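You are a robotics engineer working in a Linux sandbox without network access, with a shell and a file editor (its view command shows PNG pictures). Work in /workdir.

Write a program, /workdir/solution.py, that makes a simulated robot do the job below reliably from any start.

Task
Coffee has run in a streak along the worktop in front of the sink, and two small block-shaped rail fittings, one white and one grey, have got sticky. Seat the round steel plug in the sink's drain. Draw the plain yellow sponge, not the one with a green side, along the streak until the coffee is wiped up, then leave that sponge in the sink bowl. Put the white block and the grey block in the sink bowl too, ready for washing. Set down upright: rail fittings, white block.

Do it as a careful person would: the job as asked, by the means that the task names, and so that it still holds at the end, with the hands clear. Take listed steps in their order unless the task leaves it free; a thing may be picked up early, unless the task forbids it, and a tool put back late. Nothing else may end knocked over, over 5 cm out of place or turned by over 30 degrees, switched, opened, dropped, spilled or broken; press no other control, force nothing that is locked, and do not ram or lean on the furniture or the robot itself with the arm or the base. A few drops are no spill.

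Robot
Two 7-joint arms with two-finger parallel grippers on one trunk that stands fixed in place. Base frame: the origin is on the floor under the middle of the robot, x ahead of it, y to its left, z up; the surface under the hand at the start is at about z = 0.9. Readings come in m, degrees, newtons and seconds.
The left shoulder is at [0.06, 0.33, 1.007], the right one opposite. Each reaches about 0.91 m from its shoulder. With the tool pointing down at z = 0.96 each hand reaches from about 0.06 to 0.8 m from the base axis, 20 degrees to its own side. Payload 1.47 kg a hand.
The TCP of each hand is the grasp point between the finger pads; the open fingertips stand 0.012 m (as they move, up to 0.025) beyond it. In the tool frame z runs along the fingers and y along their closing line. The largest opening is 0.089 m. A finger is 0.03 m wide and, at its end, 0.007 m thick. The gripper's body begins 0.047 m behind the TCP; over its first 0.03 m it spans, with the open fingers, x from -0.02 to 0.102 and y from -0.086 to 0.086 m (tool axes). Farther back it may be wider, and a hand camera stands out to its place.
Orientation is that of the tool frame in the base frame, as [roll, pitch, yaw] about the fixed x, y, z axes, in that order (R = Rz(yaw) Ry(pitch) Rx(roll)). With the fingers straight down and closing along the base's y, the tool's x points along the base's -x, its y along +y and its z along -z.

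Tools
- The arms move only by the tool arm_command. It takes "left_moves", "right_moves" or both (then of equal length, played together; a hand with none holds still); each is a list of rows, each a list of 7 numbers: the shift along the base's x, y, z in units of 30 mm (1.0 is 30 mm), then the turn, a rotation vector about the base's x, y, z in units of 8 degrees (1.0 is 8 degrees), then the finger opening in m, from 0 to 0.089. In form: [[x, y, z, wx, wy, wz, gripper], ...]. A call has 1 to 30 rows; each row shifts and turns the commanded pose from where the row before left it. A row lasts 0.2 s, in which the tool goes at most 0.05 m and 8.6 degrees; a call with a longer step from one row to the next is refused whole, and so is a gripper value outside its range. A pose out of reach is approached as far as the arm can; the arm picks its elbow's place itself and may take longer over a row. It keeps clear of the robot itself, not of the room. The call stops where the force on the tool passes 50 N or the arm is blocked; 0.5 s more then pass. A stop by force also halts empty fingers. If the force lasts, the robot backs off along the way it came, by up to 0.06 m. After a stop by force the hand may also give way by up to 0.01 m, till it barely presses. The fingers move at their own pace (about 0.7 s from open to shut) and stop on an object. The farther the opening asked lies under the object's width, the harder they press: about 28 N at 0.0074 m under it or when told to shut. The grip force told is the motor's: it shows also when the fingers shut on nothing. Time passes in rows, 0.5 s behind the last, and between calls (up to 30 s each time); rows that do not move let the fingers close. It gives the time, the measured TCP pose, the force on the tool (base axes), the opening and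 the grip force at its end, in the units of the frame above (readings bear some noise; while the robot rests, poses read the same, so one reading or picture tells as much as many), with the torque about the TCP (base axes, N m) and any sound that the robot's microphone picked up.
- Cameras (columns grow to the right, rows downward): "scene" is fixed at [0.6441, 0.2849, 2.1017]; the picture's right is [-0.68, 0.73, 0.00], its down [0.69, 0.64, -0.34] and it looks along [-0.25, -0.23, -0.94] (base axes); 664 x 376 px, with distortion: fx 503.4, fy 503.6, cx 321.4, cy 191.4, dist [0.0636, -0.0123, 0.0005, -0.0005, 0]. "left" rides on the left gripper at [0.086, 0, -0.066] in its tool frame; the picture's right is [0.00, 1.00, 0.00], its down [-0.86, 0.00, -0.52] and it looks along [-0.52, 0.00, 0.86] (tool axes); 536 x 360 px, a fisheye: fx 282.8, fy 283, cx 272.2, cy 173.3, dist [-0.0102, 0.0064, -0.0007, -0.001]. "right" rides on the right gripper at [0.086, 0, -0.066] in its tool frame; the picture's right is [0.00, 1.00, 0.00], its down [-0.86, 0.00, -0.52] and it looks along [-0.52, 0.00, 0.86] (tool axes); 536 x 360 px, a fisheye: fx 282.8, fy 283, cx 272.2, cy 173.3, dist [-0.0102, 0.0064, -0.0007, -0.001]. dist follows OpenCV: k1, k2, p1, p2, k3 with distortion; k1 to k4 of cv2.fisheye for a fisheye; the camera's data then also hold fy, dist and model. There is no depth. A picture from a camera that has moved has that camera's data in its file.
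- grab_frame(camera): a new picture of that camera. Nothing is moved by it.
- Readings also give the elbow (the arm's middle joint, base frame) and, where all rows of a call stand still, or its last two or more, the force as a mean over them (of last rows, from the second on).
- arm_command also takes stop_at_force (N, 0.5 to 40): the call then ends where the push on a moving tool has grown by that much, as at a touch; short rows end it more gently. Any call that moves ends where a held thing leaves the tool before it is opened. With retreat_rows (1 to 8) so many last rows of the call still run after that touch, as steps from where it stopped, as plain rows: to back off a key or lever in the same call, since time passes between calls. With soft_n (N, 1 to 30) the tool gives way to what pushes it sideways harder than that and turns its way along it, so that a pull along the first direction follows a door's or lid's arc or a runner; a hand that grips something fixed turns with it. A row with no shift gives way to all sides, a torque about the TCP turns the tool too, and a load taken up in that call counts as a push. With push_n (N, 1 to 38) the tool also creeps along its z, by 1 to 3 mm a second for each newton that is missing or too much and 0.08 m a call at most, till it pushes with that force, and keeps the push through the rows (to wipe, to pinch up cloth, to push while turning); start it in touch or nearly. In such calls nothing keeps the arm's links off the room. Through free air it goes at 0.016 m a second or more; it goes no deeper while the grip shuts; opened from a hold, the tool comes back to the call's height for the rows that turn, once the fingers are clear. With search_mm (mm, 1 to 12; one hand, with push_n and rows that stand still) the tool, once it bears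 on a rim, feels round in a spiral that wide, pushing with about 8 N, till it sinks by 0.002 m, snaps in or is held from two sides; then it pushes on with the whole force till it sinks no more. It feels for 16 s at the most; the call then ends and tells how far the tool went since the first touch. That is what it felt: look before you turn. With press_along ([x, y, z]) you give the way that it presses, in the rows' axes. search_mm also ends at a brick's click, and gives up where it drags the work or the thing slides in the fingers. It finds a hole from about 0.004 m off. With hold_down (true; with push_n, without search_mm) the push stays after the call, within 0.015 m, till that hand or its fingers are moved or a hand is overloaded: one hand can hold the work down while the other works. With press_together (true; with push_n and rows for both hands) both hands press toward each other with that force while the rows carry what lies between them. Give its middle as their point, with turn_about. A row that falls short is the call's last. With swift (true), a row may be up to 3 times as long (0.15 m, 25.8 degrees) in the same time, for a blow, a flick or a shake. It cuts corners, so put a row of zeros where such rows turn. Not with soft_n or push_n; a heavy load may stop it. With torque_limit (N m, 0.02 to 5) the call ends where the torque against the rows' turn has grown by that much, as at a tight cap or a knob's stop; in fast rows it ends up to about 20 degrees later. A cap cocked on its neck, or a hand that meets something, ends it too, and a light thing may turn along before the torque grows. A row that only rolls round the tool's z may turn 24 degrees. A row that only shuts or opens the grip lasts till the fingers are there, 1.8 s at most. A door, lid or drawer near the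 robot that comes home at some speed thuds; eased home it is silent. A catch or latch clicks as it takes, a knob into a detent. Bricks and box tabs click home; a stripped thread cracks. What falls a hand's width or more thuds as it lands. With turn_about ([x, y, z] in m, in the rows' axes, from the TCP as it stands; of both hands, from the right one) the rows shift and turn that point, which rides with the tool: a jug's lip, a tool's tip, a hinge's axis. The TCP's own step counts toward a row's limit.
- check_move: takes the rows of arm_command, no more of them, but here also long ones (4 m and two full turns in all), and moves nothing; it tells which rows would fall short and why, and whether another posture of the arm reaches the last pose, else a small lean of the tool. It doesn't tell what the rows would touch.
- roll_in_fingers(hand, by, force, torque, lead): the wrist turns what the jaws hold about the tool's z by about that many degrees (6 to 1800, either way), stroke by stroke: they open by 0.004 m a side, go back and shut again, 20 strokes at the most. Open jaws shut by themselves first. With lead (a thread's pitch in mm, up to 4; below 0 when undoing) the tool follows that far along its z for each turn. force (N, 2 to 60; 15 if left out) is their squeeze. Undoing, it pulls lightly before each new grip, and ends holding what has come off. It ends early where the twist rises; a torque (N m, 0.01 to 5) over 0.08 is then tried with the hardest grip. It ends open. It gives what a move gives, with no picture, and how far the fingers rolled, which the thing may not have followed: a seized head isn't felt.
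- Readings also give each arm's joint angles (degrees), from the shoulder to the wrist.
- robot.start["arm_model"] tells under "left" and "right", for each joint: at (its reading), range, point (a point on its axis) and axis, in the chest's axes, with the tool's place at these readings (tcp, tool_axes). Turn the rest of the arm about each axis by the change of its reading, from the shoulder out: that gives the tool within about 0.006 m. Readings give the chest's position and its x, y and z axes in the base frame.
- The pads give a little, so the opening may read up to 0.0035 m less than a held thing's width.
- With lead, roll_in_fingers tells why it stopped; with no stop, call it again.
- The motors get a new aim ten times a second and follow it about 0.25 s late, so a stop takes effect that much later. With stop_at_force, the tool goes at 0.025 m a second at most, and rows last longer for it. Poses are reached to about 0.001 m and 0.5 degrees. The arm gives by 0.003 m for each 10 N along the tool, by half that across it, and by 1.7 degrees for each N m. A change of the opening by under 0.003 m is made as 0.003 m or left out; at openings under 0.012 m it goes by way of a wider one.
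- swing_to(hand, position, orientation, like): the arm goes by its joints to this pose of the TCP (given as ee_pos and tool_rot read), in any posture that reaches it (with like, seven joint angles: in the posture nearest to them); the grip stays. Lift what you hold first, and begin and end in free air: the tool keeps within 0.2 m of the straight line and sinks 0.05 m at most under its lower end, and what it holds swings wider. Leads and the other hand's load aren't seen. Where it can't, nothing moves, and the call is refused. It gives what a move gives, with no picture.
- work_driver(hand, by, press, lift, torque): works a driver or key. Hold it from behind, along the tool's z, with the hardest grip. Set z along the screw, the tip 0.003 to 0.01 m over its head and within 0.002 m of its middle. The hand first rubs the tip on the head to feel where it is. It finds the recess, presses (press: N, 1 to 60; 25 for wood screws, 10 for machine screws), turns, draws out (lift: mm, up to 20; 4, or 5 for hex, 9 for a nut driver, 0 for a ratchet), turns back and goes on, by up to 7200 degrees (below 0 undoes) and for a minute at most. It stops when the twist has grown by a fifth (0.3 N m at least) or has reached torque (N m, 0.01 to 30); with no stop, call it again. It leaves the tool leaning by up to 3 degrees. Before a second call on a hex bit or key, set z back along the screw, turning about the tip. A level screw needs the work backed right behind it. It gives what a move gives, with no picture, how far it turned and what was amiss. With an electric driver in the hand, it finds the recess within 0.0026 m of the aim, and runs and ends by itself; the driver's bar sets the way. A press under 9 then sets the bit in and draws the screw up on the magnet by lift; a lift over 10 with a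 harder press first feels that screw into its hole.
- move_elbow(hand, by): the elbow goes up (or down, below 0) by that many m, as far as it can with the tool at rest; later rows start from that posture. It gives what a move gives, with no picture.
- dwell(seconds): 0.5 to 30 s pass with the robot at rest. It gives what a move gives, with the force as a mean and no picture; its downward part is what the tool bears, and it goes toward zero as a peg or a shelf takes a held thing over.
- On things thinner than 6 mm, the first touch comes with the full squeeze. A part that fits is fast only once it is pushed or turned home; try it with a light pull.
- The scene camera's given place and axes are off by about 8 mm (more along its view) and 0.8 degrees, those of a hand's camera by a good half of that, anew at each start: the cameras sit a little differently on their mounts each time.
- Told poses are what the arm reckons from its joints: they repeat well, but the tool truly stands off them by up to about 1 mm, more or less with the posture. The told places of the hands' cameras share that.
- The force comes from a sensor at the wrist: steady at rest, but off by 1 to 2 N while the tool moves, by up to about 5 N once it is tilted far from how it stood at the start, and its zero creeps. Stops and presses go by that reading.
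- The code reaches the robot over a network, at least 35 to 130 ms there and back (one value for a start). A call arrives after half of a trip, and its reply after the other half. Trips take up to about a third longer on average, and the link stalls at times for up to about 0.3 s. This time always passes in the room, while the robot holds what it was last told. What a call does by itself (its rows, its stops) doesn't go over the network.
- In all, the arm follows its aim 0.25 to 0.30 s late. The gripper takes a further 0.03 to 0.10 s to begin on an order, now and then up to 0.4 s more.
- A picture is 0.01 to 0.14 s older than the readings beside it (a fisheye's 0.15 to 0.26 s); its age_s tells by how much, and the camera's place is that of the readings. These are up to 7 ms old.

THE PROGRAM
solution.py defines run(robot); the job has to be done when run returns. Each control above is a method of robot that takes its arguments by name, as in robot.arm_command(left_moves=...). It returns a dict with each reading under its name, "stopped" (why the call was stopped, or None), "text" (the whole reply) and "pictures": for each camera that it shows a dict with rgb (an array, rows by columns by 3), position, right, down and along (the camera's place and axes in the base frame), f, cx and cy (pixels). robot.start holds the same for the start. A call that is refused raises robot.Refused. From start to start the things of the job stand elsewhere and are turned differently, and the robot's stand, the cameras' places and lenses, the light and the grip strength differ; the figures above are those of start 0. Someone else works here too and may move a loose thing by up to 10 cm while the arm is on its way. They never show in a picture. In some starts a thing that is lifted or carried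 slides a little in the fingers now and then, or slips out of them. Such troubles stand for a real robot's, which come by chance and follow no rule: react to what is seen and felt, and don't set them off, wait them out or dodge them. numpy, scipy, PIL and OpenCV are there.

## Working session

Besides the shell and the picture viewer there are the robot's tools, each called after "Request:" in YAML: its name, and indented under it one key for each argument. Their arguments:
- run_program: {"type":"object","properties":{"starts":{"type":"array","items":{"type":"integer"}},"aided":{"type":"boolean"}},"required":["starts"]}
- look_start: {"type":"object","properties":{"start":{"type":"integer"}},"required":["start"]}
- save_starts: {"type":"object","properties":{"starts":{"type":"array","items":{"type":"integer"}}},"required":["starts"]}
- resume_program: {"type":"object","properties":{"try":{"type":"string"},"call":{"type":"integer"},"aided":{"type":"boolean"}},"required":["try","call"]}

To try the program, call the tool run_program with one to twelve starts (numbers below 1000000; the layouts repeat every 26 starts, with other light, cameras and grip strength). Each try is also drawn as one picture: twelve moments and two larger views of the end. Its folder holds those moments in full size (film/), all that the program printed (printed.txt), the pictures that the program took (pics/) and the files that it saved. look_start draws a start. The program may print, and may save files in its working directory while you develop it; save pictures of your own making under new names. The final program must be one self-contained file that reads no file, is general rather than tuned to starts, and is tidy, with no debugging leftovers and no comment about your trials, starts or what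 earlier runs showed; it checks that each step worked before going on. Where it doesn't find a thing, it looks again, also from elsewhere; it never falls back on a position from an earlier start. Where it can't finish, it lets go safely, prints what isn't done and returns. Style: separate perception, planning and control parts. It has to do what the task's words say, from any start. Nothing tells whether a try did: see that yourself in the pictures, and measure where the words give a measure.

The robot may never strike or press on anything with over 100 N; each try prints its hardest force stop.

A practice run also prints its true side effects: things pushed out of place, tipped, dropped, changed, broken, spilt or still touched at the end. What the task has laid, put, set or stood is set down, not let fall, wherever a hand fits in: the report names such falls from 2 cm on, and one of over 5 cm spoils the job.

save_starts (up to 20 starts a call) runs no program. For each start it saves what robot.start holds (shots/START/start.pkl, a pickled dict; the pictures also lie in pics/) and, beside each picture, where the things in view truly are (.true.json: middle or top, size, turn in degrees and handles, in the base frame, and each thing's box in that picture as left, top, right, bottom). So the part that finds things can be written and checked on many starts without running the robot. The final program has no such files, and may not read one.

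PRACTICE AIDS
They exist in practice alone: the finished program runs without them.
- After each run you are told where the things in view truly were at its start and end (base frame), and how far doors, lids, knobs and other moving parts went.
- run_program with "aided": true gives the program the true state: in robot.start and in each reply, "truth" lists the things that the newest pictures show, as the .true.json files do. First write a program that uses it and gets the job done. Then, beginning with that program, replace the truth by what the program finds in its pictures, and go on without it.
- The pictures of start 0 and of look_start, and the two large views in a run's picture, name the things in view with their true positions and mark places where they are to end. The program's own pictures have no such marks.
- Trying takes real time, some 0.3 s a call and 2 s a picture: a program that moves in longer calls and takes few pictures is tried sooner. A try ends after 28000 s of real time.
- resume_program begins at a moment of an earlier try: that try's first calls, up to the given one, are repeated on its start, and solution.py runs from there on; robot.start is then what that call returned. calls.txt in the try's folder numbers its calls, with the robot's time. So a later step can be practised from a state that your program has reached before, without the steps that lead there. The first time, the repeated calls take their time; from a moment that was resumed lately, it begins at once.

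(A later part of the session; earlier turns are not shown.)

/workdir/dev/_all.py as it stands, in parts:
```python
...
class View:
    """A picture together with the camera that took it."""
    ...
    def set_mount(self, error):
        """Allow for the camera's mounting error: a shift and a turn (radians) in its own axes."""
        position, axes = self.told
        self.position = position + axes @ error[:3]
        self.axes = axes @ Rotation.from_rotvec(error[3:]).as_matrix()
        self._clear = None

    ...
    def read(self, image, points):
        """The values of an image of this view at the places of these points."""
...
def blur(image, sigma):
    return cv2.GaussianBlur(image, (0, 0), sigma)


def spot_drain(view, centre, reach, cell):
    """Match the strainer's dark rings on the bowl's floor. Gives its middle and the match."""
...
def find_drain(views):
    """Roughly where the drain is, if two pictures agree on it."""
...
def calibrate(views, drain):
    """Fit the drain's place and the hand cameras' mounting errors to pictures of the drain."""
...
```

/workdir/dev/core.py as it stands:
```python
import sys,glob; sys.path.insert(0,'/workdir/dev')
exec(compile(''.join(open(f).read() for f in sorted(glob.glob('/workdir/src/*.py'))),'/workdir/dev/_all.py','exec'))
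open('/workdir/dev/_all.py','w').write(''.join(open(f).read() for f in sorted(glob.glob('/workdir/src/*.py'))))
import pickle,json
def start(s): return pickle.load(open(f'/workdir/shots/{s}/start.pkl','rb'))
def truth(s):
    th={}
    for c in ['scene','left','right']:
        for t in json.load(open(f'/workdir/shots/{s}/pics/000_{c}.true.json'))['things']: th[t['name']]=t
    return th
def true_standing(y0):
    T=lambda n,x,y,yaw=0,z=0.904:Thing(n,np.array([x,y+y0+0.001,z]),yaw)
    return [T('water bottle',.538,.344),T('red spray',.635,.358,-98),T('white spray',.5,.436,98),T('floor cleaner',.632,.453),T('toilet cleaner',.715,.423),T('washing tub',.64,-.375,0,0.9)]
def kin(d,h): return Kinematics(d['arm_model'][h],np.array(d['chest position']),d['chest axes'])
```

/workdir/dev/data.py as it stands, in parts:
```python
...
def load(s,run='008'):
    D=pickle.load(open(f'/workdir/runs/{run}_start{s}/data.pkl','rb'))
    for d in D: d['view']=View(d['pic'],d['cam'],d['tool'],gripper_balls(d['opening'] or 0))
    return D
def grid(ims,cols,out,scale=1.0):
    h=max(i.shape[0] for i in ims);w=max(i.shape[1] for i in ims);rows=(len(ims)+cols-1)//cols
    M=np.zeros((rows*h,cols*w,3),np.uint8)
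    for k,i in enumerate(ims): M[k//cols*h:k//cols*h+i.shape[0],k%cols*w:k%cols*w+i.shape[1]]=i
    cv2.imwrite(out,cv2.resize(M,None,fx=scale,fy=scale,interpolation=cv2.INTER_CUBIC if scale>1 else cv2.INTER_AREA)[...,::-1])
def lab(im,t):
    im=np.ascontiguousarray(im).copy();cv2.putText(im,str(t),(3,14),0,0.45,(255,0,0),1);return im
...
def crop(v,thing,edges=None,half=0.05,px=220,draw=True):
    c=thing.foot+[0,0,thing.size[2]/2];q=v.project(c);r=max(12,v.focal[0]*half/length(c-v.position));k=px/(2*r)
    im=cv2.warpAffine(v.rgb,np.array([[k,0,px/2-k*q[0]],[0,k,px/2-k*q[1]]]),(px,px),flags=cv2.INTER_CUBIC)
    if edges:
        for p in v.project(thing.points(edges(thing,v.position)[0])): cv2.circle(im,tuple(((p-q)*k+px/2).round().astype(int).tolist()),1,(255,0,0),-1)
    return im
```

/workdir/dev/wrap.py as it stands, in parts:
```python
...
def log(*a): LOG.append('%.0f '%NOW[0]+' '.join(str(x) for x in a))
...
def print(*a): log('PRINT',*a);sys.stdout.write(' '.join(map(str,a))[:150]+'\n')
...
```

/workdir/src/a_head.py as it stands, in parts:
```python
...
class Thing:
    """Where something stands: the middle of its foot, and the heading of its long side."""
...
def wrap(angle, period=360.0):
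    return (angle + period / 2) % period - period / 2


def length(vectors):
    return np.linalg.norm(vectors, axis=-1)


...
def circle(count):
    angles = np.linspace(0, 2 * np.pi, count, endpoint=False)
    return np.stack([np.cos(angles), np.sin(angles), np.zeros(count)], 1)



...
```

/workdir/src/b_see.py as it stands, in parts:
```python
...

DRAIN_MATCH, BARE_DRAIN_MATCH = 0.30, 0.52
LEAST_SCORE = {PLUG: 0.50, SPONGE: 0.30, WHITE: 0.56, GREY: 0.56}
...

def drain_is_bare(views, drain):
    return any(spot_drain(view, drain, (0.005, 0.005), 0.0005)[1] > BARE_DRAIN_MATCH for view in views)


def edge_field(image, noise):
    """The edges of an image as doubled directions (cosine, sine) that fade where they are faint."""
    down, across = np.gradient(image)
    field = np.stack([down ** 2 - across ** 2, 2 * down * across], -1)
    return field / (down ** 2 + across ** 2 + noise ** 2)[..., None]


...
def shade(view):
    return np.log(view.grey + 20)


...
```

```bash
cd /workdir && cut -c1-230 runs/010_start52/log.txt; echo; cut -c1-230 runs/010_start99/log.txt
```

```text
60 cal [ 0.4851 -0.0512  0.754 ] 7 6
60 found 12 ['plug', 'white', 'grey '] plug [0.324, 0.158, 0.904] y0 s0.82 err[0, 0] | white [0.431, 0.175, 0.904] y13 s0.78 err[0, 0] | grey  [0.598, 0.169, 0.904] y54 s0.87 err[-1, 0]
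60 found 6 ['yello'] yello [0.439, -0.341, 0.9] y171 s0.63 err[-1, -1]
60 tub [156, -380] s0.62 wat [52, 345] 0 s0.59 red [149, 361] 267 s0.69 whi [18, 433] 87 s0.51 flo [134, 455] 0 s0.70 toi [226, 423] 0 s0.76
60 pick plug ([0.324, 0.158, 0.936, 0.0, 0.0, 0.0], 'c2.4 op0.044 clr0.023')
78   entry True plug [0.323, 0.158, 0.904] y0 s0.57 err[-1, 0]
85   took op 0.0179 short 0.0007 call 58
92   release at [0.486, -0.052, 0.786, 0.1, 0.2, 0.1] op 0.0175 call 60 dz 0.0008
106 found 4 ['plug'] plug [0.486, -0.053, 0.754] y0 s0.79 err[1, -1]
115   stain 0.25 7656
115 pick yellow sponge ([0.439, -0.341, 0.933, -9.278, 0.0, 0.0], 'c0.9 op0.080 clr0.030')
120   entry True yello [0.439, -0.339, 0.9] y170 s0.57 err[-1, 1]
128   took op 0.0421 short 0.0013 call 86
145   stain 0.06 6095
162   stain 0.06 0
179   stain 0.06 0
192   release at [0.405, -0.112, 0.79, -218.9, -0.0, -0.1] op 0.0425 call 113 dz 0.0014
210 found 4 ['plug', 'yello'] plug [0.485, -0.053, 0.754] y0 s0.79 err[0, -1] | yello [0.403, -0.109, 0.754] y140 s0.71 err[0, 1]
230 found 5 ['grey ', 'white'] grey  [0.598, 0.168, 0.904] y52 s0.84 err[-1, -1] | white [0.431, 0.175, 0.904] y12 s0.73 err[0, 0]
230 pick white block ([0.431, 0.175, 0.944, 12.319, 0.0, 0.0], 'c0.6 op0.062 clr0.030')
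239   entry True white [0.43, 0.175, 0.904] y14 s0.80 err[-1, 0]
246   took op 0.0398 short 0.0008 call 151
253   release at [0.404, 0.008, 0.795, 57.4, 0.1, -0.1] op 0.0398 call 153 dz 0.0004
268 found 4 ['plug', 'white', 'yello'] white [0.404, 0.007, 0.754] y56 s0.72 err[0, -1] | yello [0.403, -0.109, 0.754] y140 s0.74 err[0, 1]
278 found 7 ['plug', 'white', 'yello'] white [0.404, 0.007, 0.754] y56 s0.74 err[0, -1] | yello [0.403, -0.11, 0.754] y139 s0.76 err[0, 0]
290 found 10 ['plug', 'white', 'yello'] white [0.404, 0.007, 0.754] y56 s0.74 err[0, -1] | yello [0.403, -0.11, 0.754] y139 s0.80 err[0, 0]
290 PRINT Setback in standing the white block in the bowl: not in its place in the bowl: plug
309 found 5 ['grey ', 'plug'] grey  [0.598, 0.168, 0.904] y52 s0.83 err[-1, -1]
320 found 3 ['plug'] 
335 found 3 ['plug'] 
354 found 5 ['grey ', 'plug'] grey  [0.598, 0.168, 0.904] y52 s0.87 err[-1, -1]
367 found 3 ['plug'] plug [0.487, -0.054, 0.754] y0 s0.80 err[2, -2]
367 pick plug ([0.487, -0.054, 0.786, 90.0, 0.0, 0.0], 'c2.4 op0.044 clr0.030')
372   entry True plug [0.485, -0.052, 0.754] y0 s0.92 err[0, 0]
379   took op 0.0175 short 0.0010 call 252
383   release at [0.486, -0.052, 0.786, 89.7, -0.1, -0.1] op 0.0175 call 254 dz -0.0001
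399 found 4 ['plug', 'white', 'yello'] plug [0.487, -0.049, 0.754] y0 s0.73 err[1, 0] | white [0.404, 0.007, 0.754] y56 s0.73 err[0, -1] | yello [0.404, -0.11, 0.754] y140 s0.71 err[1, 0]
416 found 5 ['grey '] grey  [0.598, 0.168, 0.904] y53 s0.82 err[-1, -1]
416 pick grey block ([0.595, 0.169, 0.944, 146.216, -20.0, -4.0], 'c1.6 op0.074 clr0.020')
433   entry True grey  [0.6, 0.169, 0.904] y54 s0.91 err[1, 0]
440   took op 0.048 short 0.0008 call 291
448   release at [0.562, -0.109, 0.793, 146.5, -20.2, -0.2] op 0.048 call 293 dz -0.0009
466 found 4 ['grey ', 'plug', 'white', 'yello'] grey  [0.565, -0.111, 0.754] y57 s0.81 err[0, 0] | plug [0.486, -0.049, 0.754] y0 s0.76 err[0, 0] | white [0.405, 0.007, 0.754] y56 s0.70 err[1, -1] | yello [0.403, -0.11, 0.754] y13
472 end

61 cal [ 0.4845 -0.1008  0.754 ] 7 6
61 found 12 ['plug', 'white', 'grey '] plug [0.559, 0.128, 0.904] y0 s0.72 err[-1, -2] | white [0.445, 0.226, 0.904] y63 s0.75 err[0, 1] | grey  [0.658, 0.164, 0.904] y113 s0.86 err[-2, -1]
61 found 6 ['yello'] yello [0.438, -0.389, 0.9] y171 s0.59 err[-2, 1]
61 tub [154, -378] s0.62 wat [52, 344] 0 s0.75 red [151, 361] 265 s0.66 whi [16, 431] 83 s0.63 flo [138, 458] 0 s0.70 toi [231, 424] 0 s0.77
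61 pick plug ([0.558, 0.128, 0.937, 330.0, 5.0, 0.0], 'c3.4 op0.044 clr0.022')
88   entry True plug [0.558, 0.129, 0.904] y0 s0.78 err[-2, -1]
95   took op 0.0181 short 0.0003 call 59
102   release at [0.485, -0.101, 0.788, 315.1, 5.0, -0.2] op 0.0181 call 61 dz 0.0002
125 found 4 ['plug'] plug [0.485, -0.101, 0.754] y0 s0.83 err[-1, 0]
133   stain 0.25 7629
133 pick yellow sponge ([0.438, -0.389, 0.933, -8.839, 0.0, 0.0], 'c0.9 op0.080 clr0.030')
139   entry True yello [0.437, -0.39, 0.9] y170 s0.73 err[-3, 0]
147   took op 0.042 short 0.0022 call 88
163   stain 0.06 5764
180   stain 0.06 0
198   stain 0.06 0
210   release at [0.403, -0.161, 0.791, -218.7, 0.0, -0.1] op 0.0424 call 115 dz 0.0018
230 found 4 ['plug', 'yello'] plug [0.486, -0.103, 0.754] y0 s0.78 err[0, -2] | yello [0.401, -0.16, 0.754] y141 s0.69 err[-1, 0]
250 found 5 ['grey ', 'white'] grey  [0.658, 0.164, 0.904] y112 s0.85 err[-2, -1] | white [0.445, 0.226, 0.904] y62 s0.73 err[0, 1]
250 pick white block ([0.444, 0.224, 0.944, 61.708, 10.0, 0.0], 'c0.8 op0.062 clr0.027')
259   entry True white [0.444, 0.223, 0.904] y64 s0.83 err[-1, -2]
266   took op 0.0395 short 0.0004 call 153
275   release at [0.584, -0.101, 0.794, 1.6, 10.4, -0.2] op 0.0395 call 155 dz 0.0005
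290 found 4 ['plug', 'white', 'yello'] plug [0.486, -0.102, 0.754] y0 s0.78 err[0, -1] | white [0.583, -0.101, 0.754] y3 s0.79 err[-2, -1] | yello [0.4, -0.16, 0.754] y140 s0.76 err[-2, 0]
308 found 5 ['grey '] grey  [0.658, 0.164, 0.904] y112 s0.85 err[-2, -1]
308 pick grey block ([0.656, 0.158, 0.95, 295.081, -15.0, 16.0], 'c12.0 op0.072 clr0.005')
348   entry True grey  [0.658, 0.165, 0.904] y112 s0.72 err[-2, 0]
355   took op 0.0424 short 0.0021 call 193
372   release at [0.408, -0.044, 0.807, -49.5, -15.2, 0.0] op 0.0409 call 196 dz 0.0048
387 found 4 ['grey ', 'plug', 'white', 'yello'] grey  [0.403, -0.04, 0.754] y132 s0.78 err[-1, 0] | plug [0.486, -0.102, 0.754] y0 s0.81 err[0, -1] | white [0.583, -0.101, 0.754] y2 s0.76 err[-2, -1] | yello [0.4, -0.16, 0.754] y1
393 end
```

View /workdir/runs/010_start99/film.png

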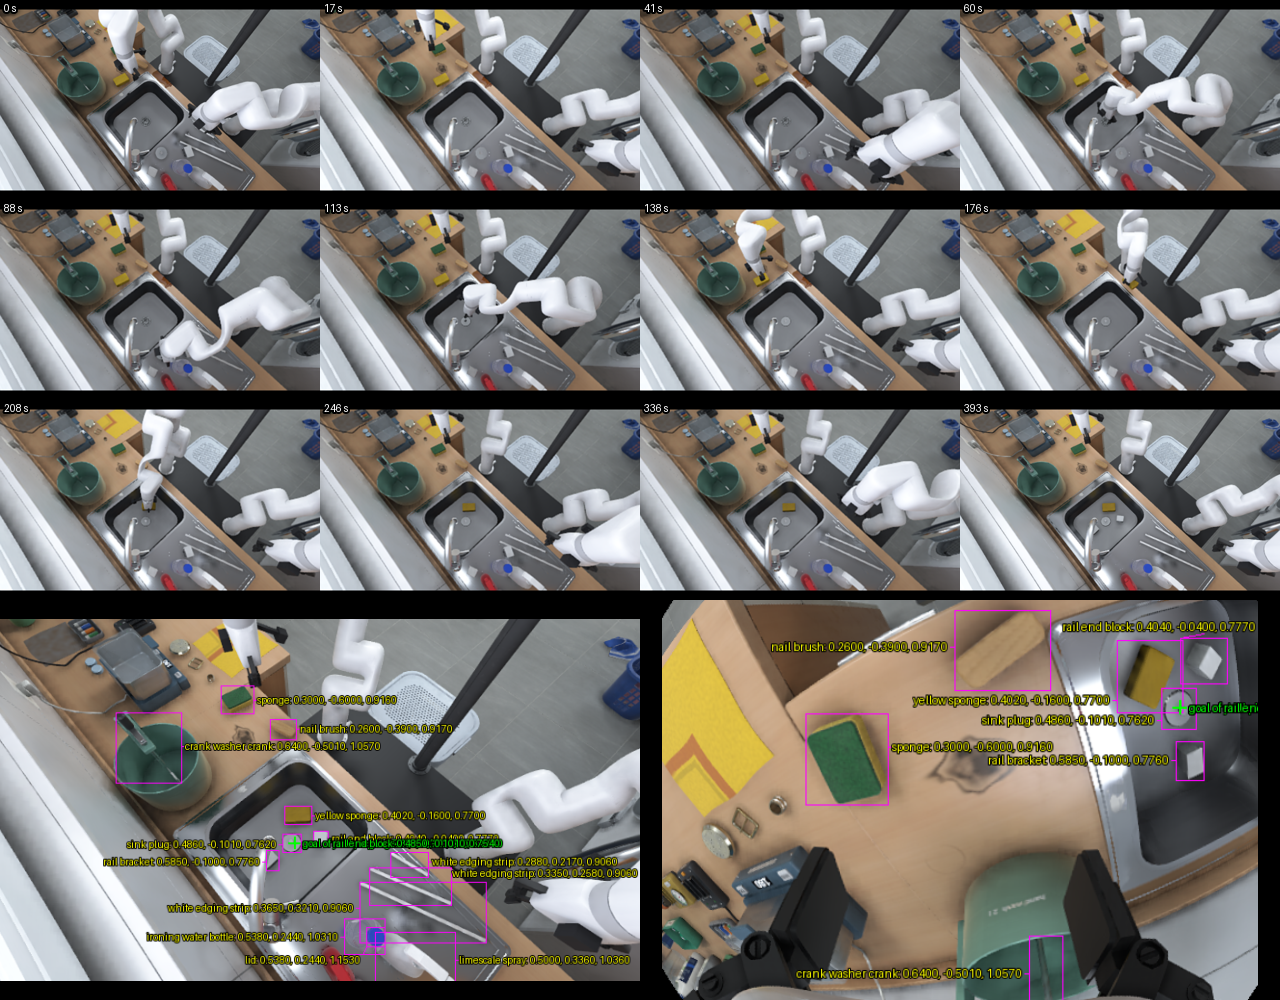

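```bash
cd /workdir/dev && cat >> data.py <<'EOF'

import re
def loadn(run):
    """data of a wrap.py run"""
    p=glob.glob(f'/workdir/runs/{run}*')[0];D=pickle.load(open(p+'/data.pkl','rb'))
    for d in D:
        if d['tool'] is None: d['view']=View(d['pic'],d['cam'])
        else: d['view']=View(d['pic'],d['cam'],d['tool'],d['balls'])
    f=p+'/cal.pkl'
    if not os.path.exists(f):
        V=[d['view'] for d in D if 'get_bearings' in d['tag']];c,M,n=calibrate(V,find_drain([d['view'] for d in D[:3]]));pickle.dump((c,M),open(f,'wb'))
    c,M=pickle.load(open(f,'rb'))
    for d in D:
        if d['cam'] in M and d['tool'] is not None: d['view'].set_mount(M[d['cam']])
    return D,c
EOF
cat > t10.py <<'EOF'
from data import *
def ring(v,c):
    P=c+circle(72)[None]*np.linspace(0.016,0.029,10)[:,None,None];l=np.log(v.read(v.grey,P)+20)
    hp=np.log(v.read(v.grey,P)+20)-np.log(v.read(blur(v.grey,2.0),P)+20)
    return v.read(v.clear,P).mean(),hp.std()
ims=[]
for run in ('010_start52','010_start99'):
    D,c=loadn(run);o=[]
    for d in D[3:]:
        v=d['view'];cl,sd=ring(v,c);dist=length(v.position-c)
        if cl>0.9 and dist<0.45:
            m=spot_drain(v,c,(.005,.005),.0005)[1];o.append('%d:%.2f/%.3f'%(d['t'],m,sd))
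            if run[-2:]=='52': ims.append(lab(crop(v,Thing('',c,0,(0,0,0)),px=130),'%d %.2f'%(d['t'],m)))
    print(' '.join(o))
grid(ims,12,'m1.png')
EOF
OMP_NUM_THREADS=1 python3 t10.py
```

```text
7:0.60/0.299 11:0.57/0.252 51:0.58/0.206 55:0.64/0.250 60:0.44/0.235 77:0.38/0.172 96:0.41/0.019 100:0.45/0.027 102:0.43/0.029 106:0.52/0.012 120:0.34/0.051 195:0.46/0.028 204:0.48/0.020 207:0.44/0.023 210:0.49/0.011 238:0.45/0.039 257:0.43/0.033 261:0.47/0.023 264:0.44/0.028 267:0.53/0.011 272:0.44/0.030 274:0.40/0.035 278:0.52/0.015 283:0.43/0.028 286:0.43/0.028 289:0.54/0.014 314:0.45/0.026 316:0.42/0.030 320:0.53/0.012 359:0.44/0.028 362:0.40/0.035 366:0.51/0.015 371:0.49/0.018 387:0.30/0.023 392:0.37/0.021 395:0.35/0.028 398:0.40/0.017 433:0.46/0.034 452:0.33/0.031 459:0.37/0.023 462:0.36/0.028 466:0.39/0.019
7:0.65/0.367 11:0.62/0.331 51:0.35/0.116 55:0.65/0.163 61:0.47/0.183 87:0.46/0.103 106:0.43/0.017 118:0.42/0.018 121:0.38/0.020 124:0.44/0.011 139:0.32/0.060 214:0.48/0.026 223:0.45/0.034 226:0.41/0.032 229:0.46/0.020 283:0.42/0.018 286:0.38/0.020 289:0.45/0.012 376:0.41/0.021 381:0.41/0.018 383:0.37/0.020 386:0.45/0.012
```

View /workdir/dev/m1.png

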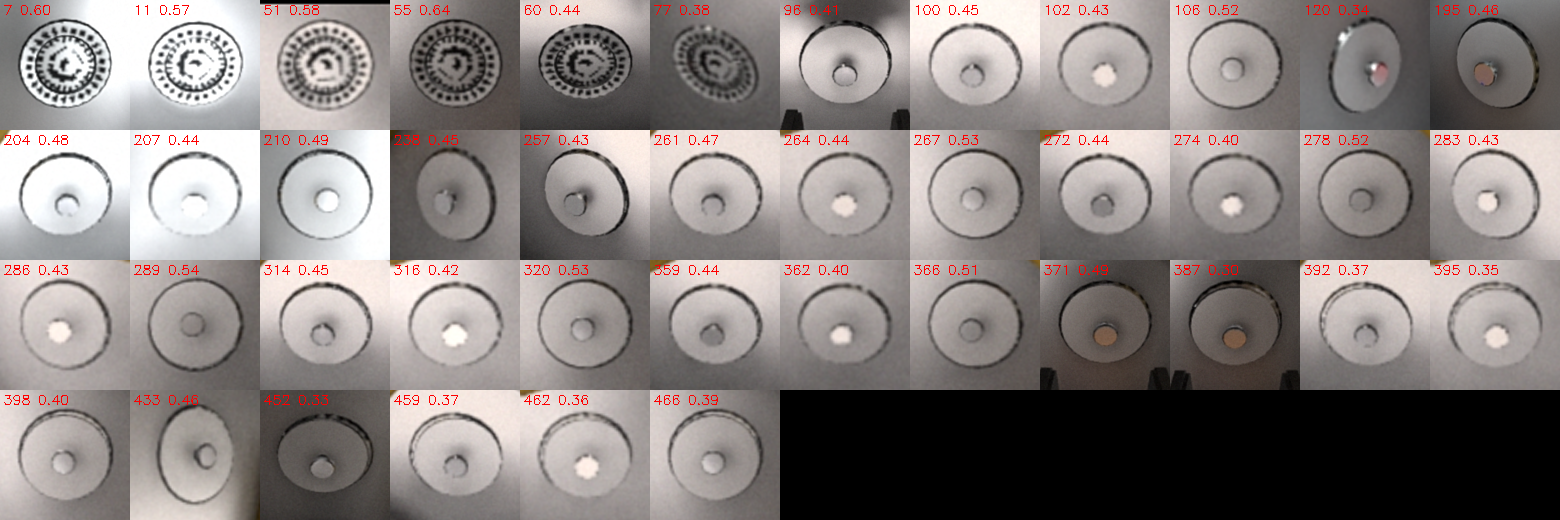

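```bash
cd /workdir && python3 - <<'EOF'
p='/workdir/src/b_see.py';s=open(p).read()
a=s.index('def drain_is_bare');b=s.index('def edge_field')
s=s[:a]+'''def drain_is_bare(views, drain):
    """Whether the strainer's holes show, rather than the plug's smooth face."""
    ring = drain + circle(72) * np.linspace(0.016, 0.029, 10)[:, None, None]
    contrasts = [view.read(shade(view) - blur(shade(view), 2.0), ring).std()
                 for view in views if view.read(view.clear, ring).mean() > 0.9]
    return not contrasts or np.median(contrasts) > 0.08


'''+s[b:]
s=s.replace("DRAIN_MATCH, BARE_DRAIN_MATCH = 0.30, 0.52","DRAIN_MATCH = 0.30")
open(p,'w').write(s)
EOF
cat src/*.py dev/wrap.py > solution.py
```

```text
(no output)
```

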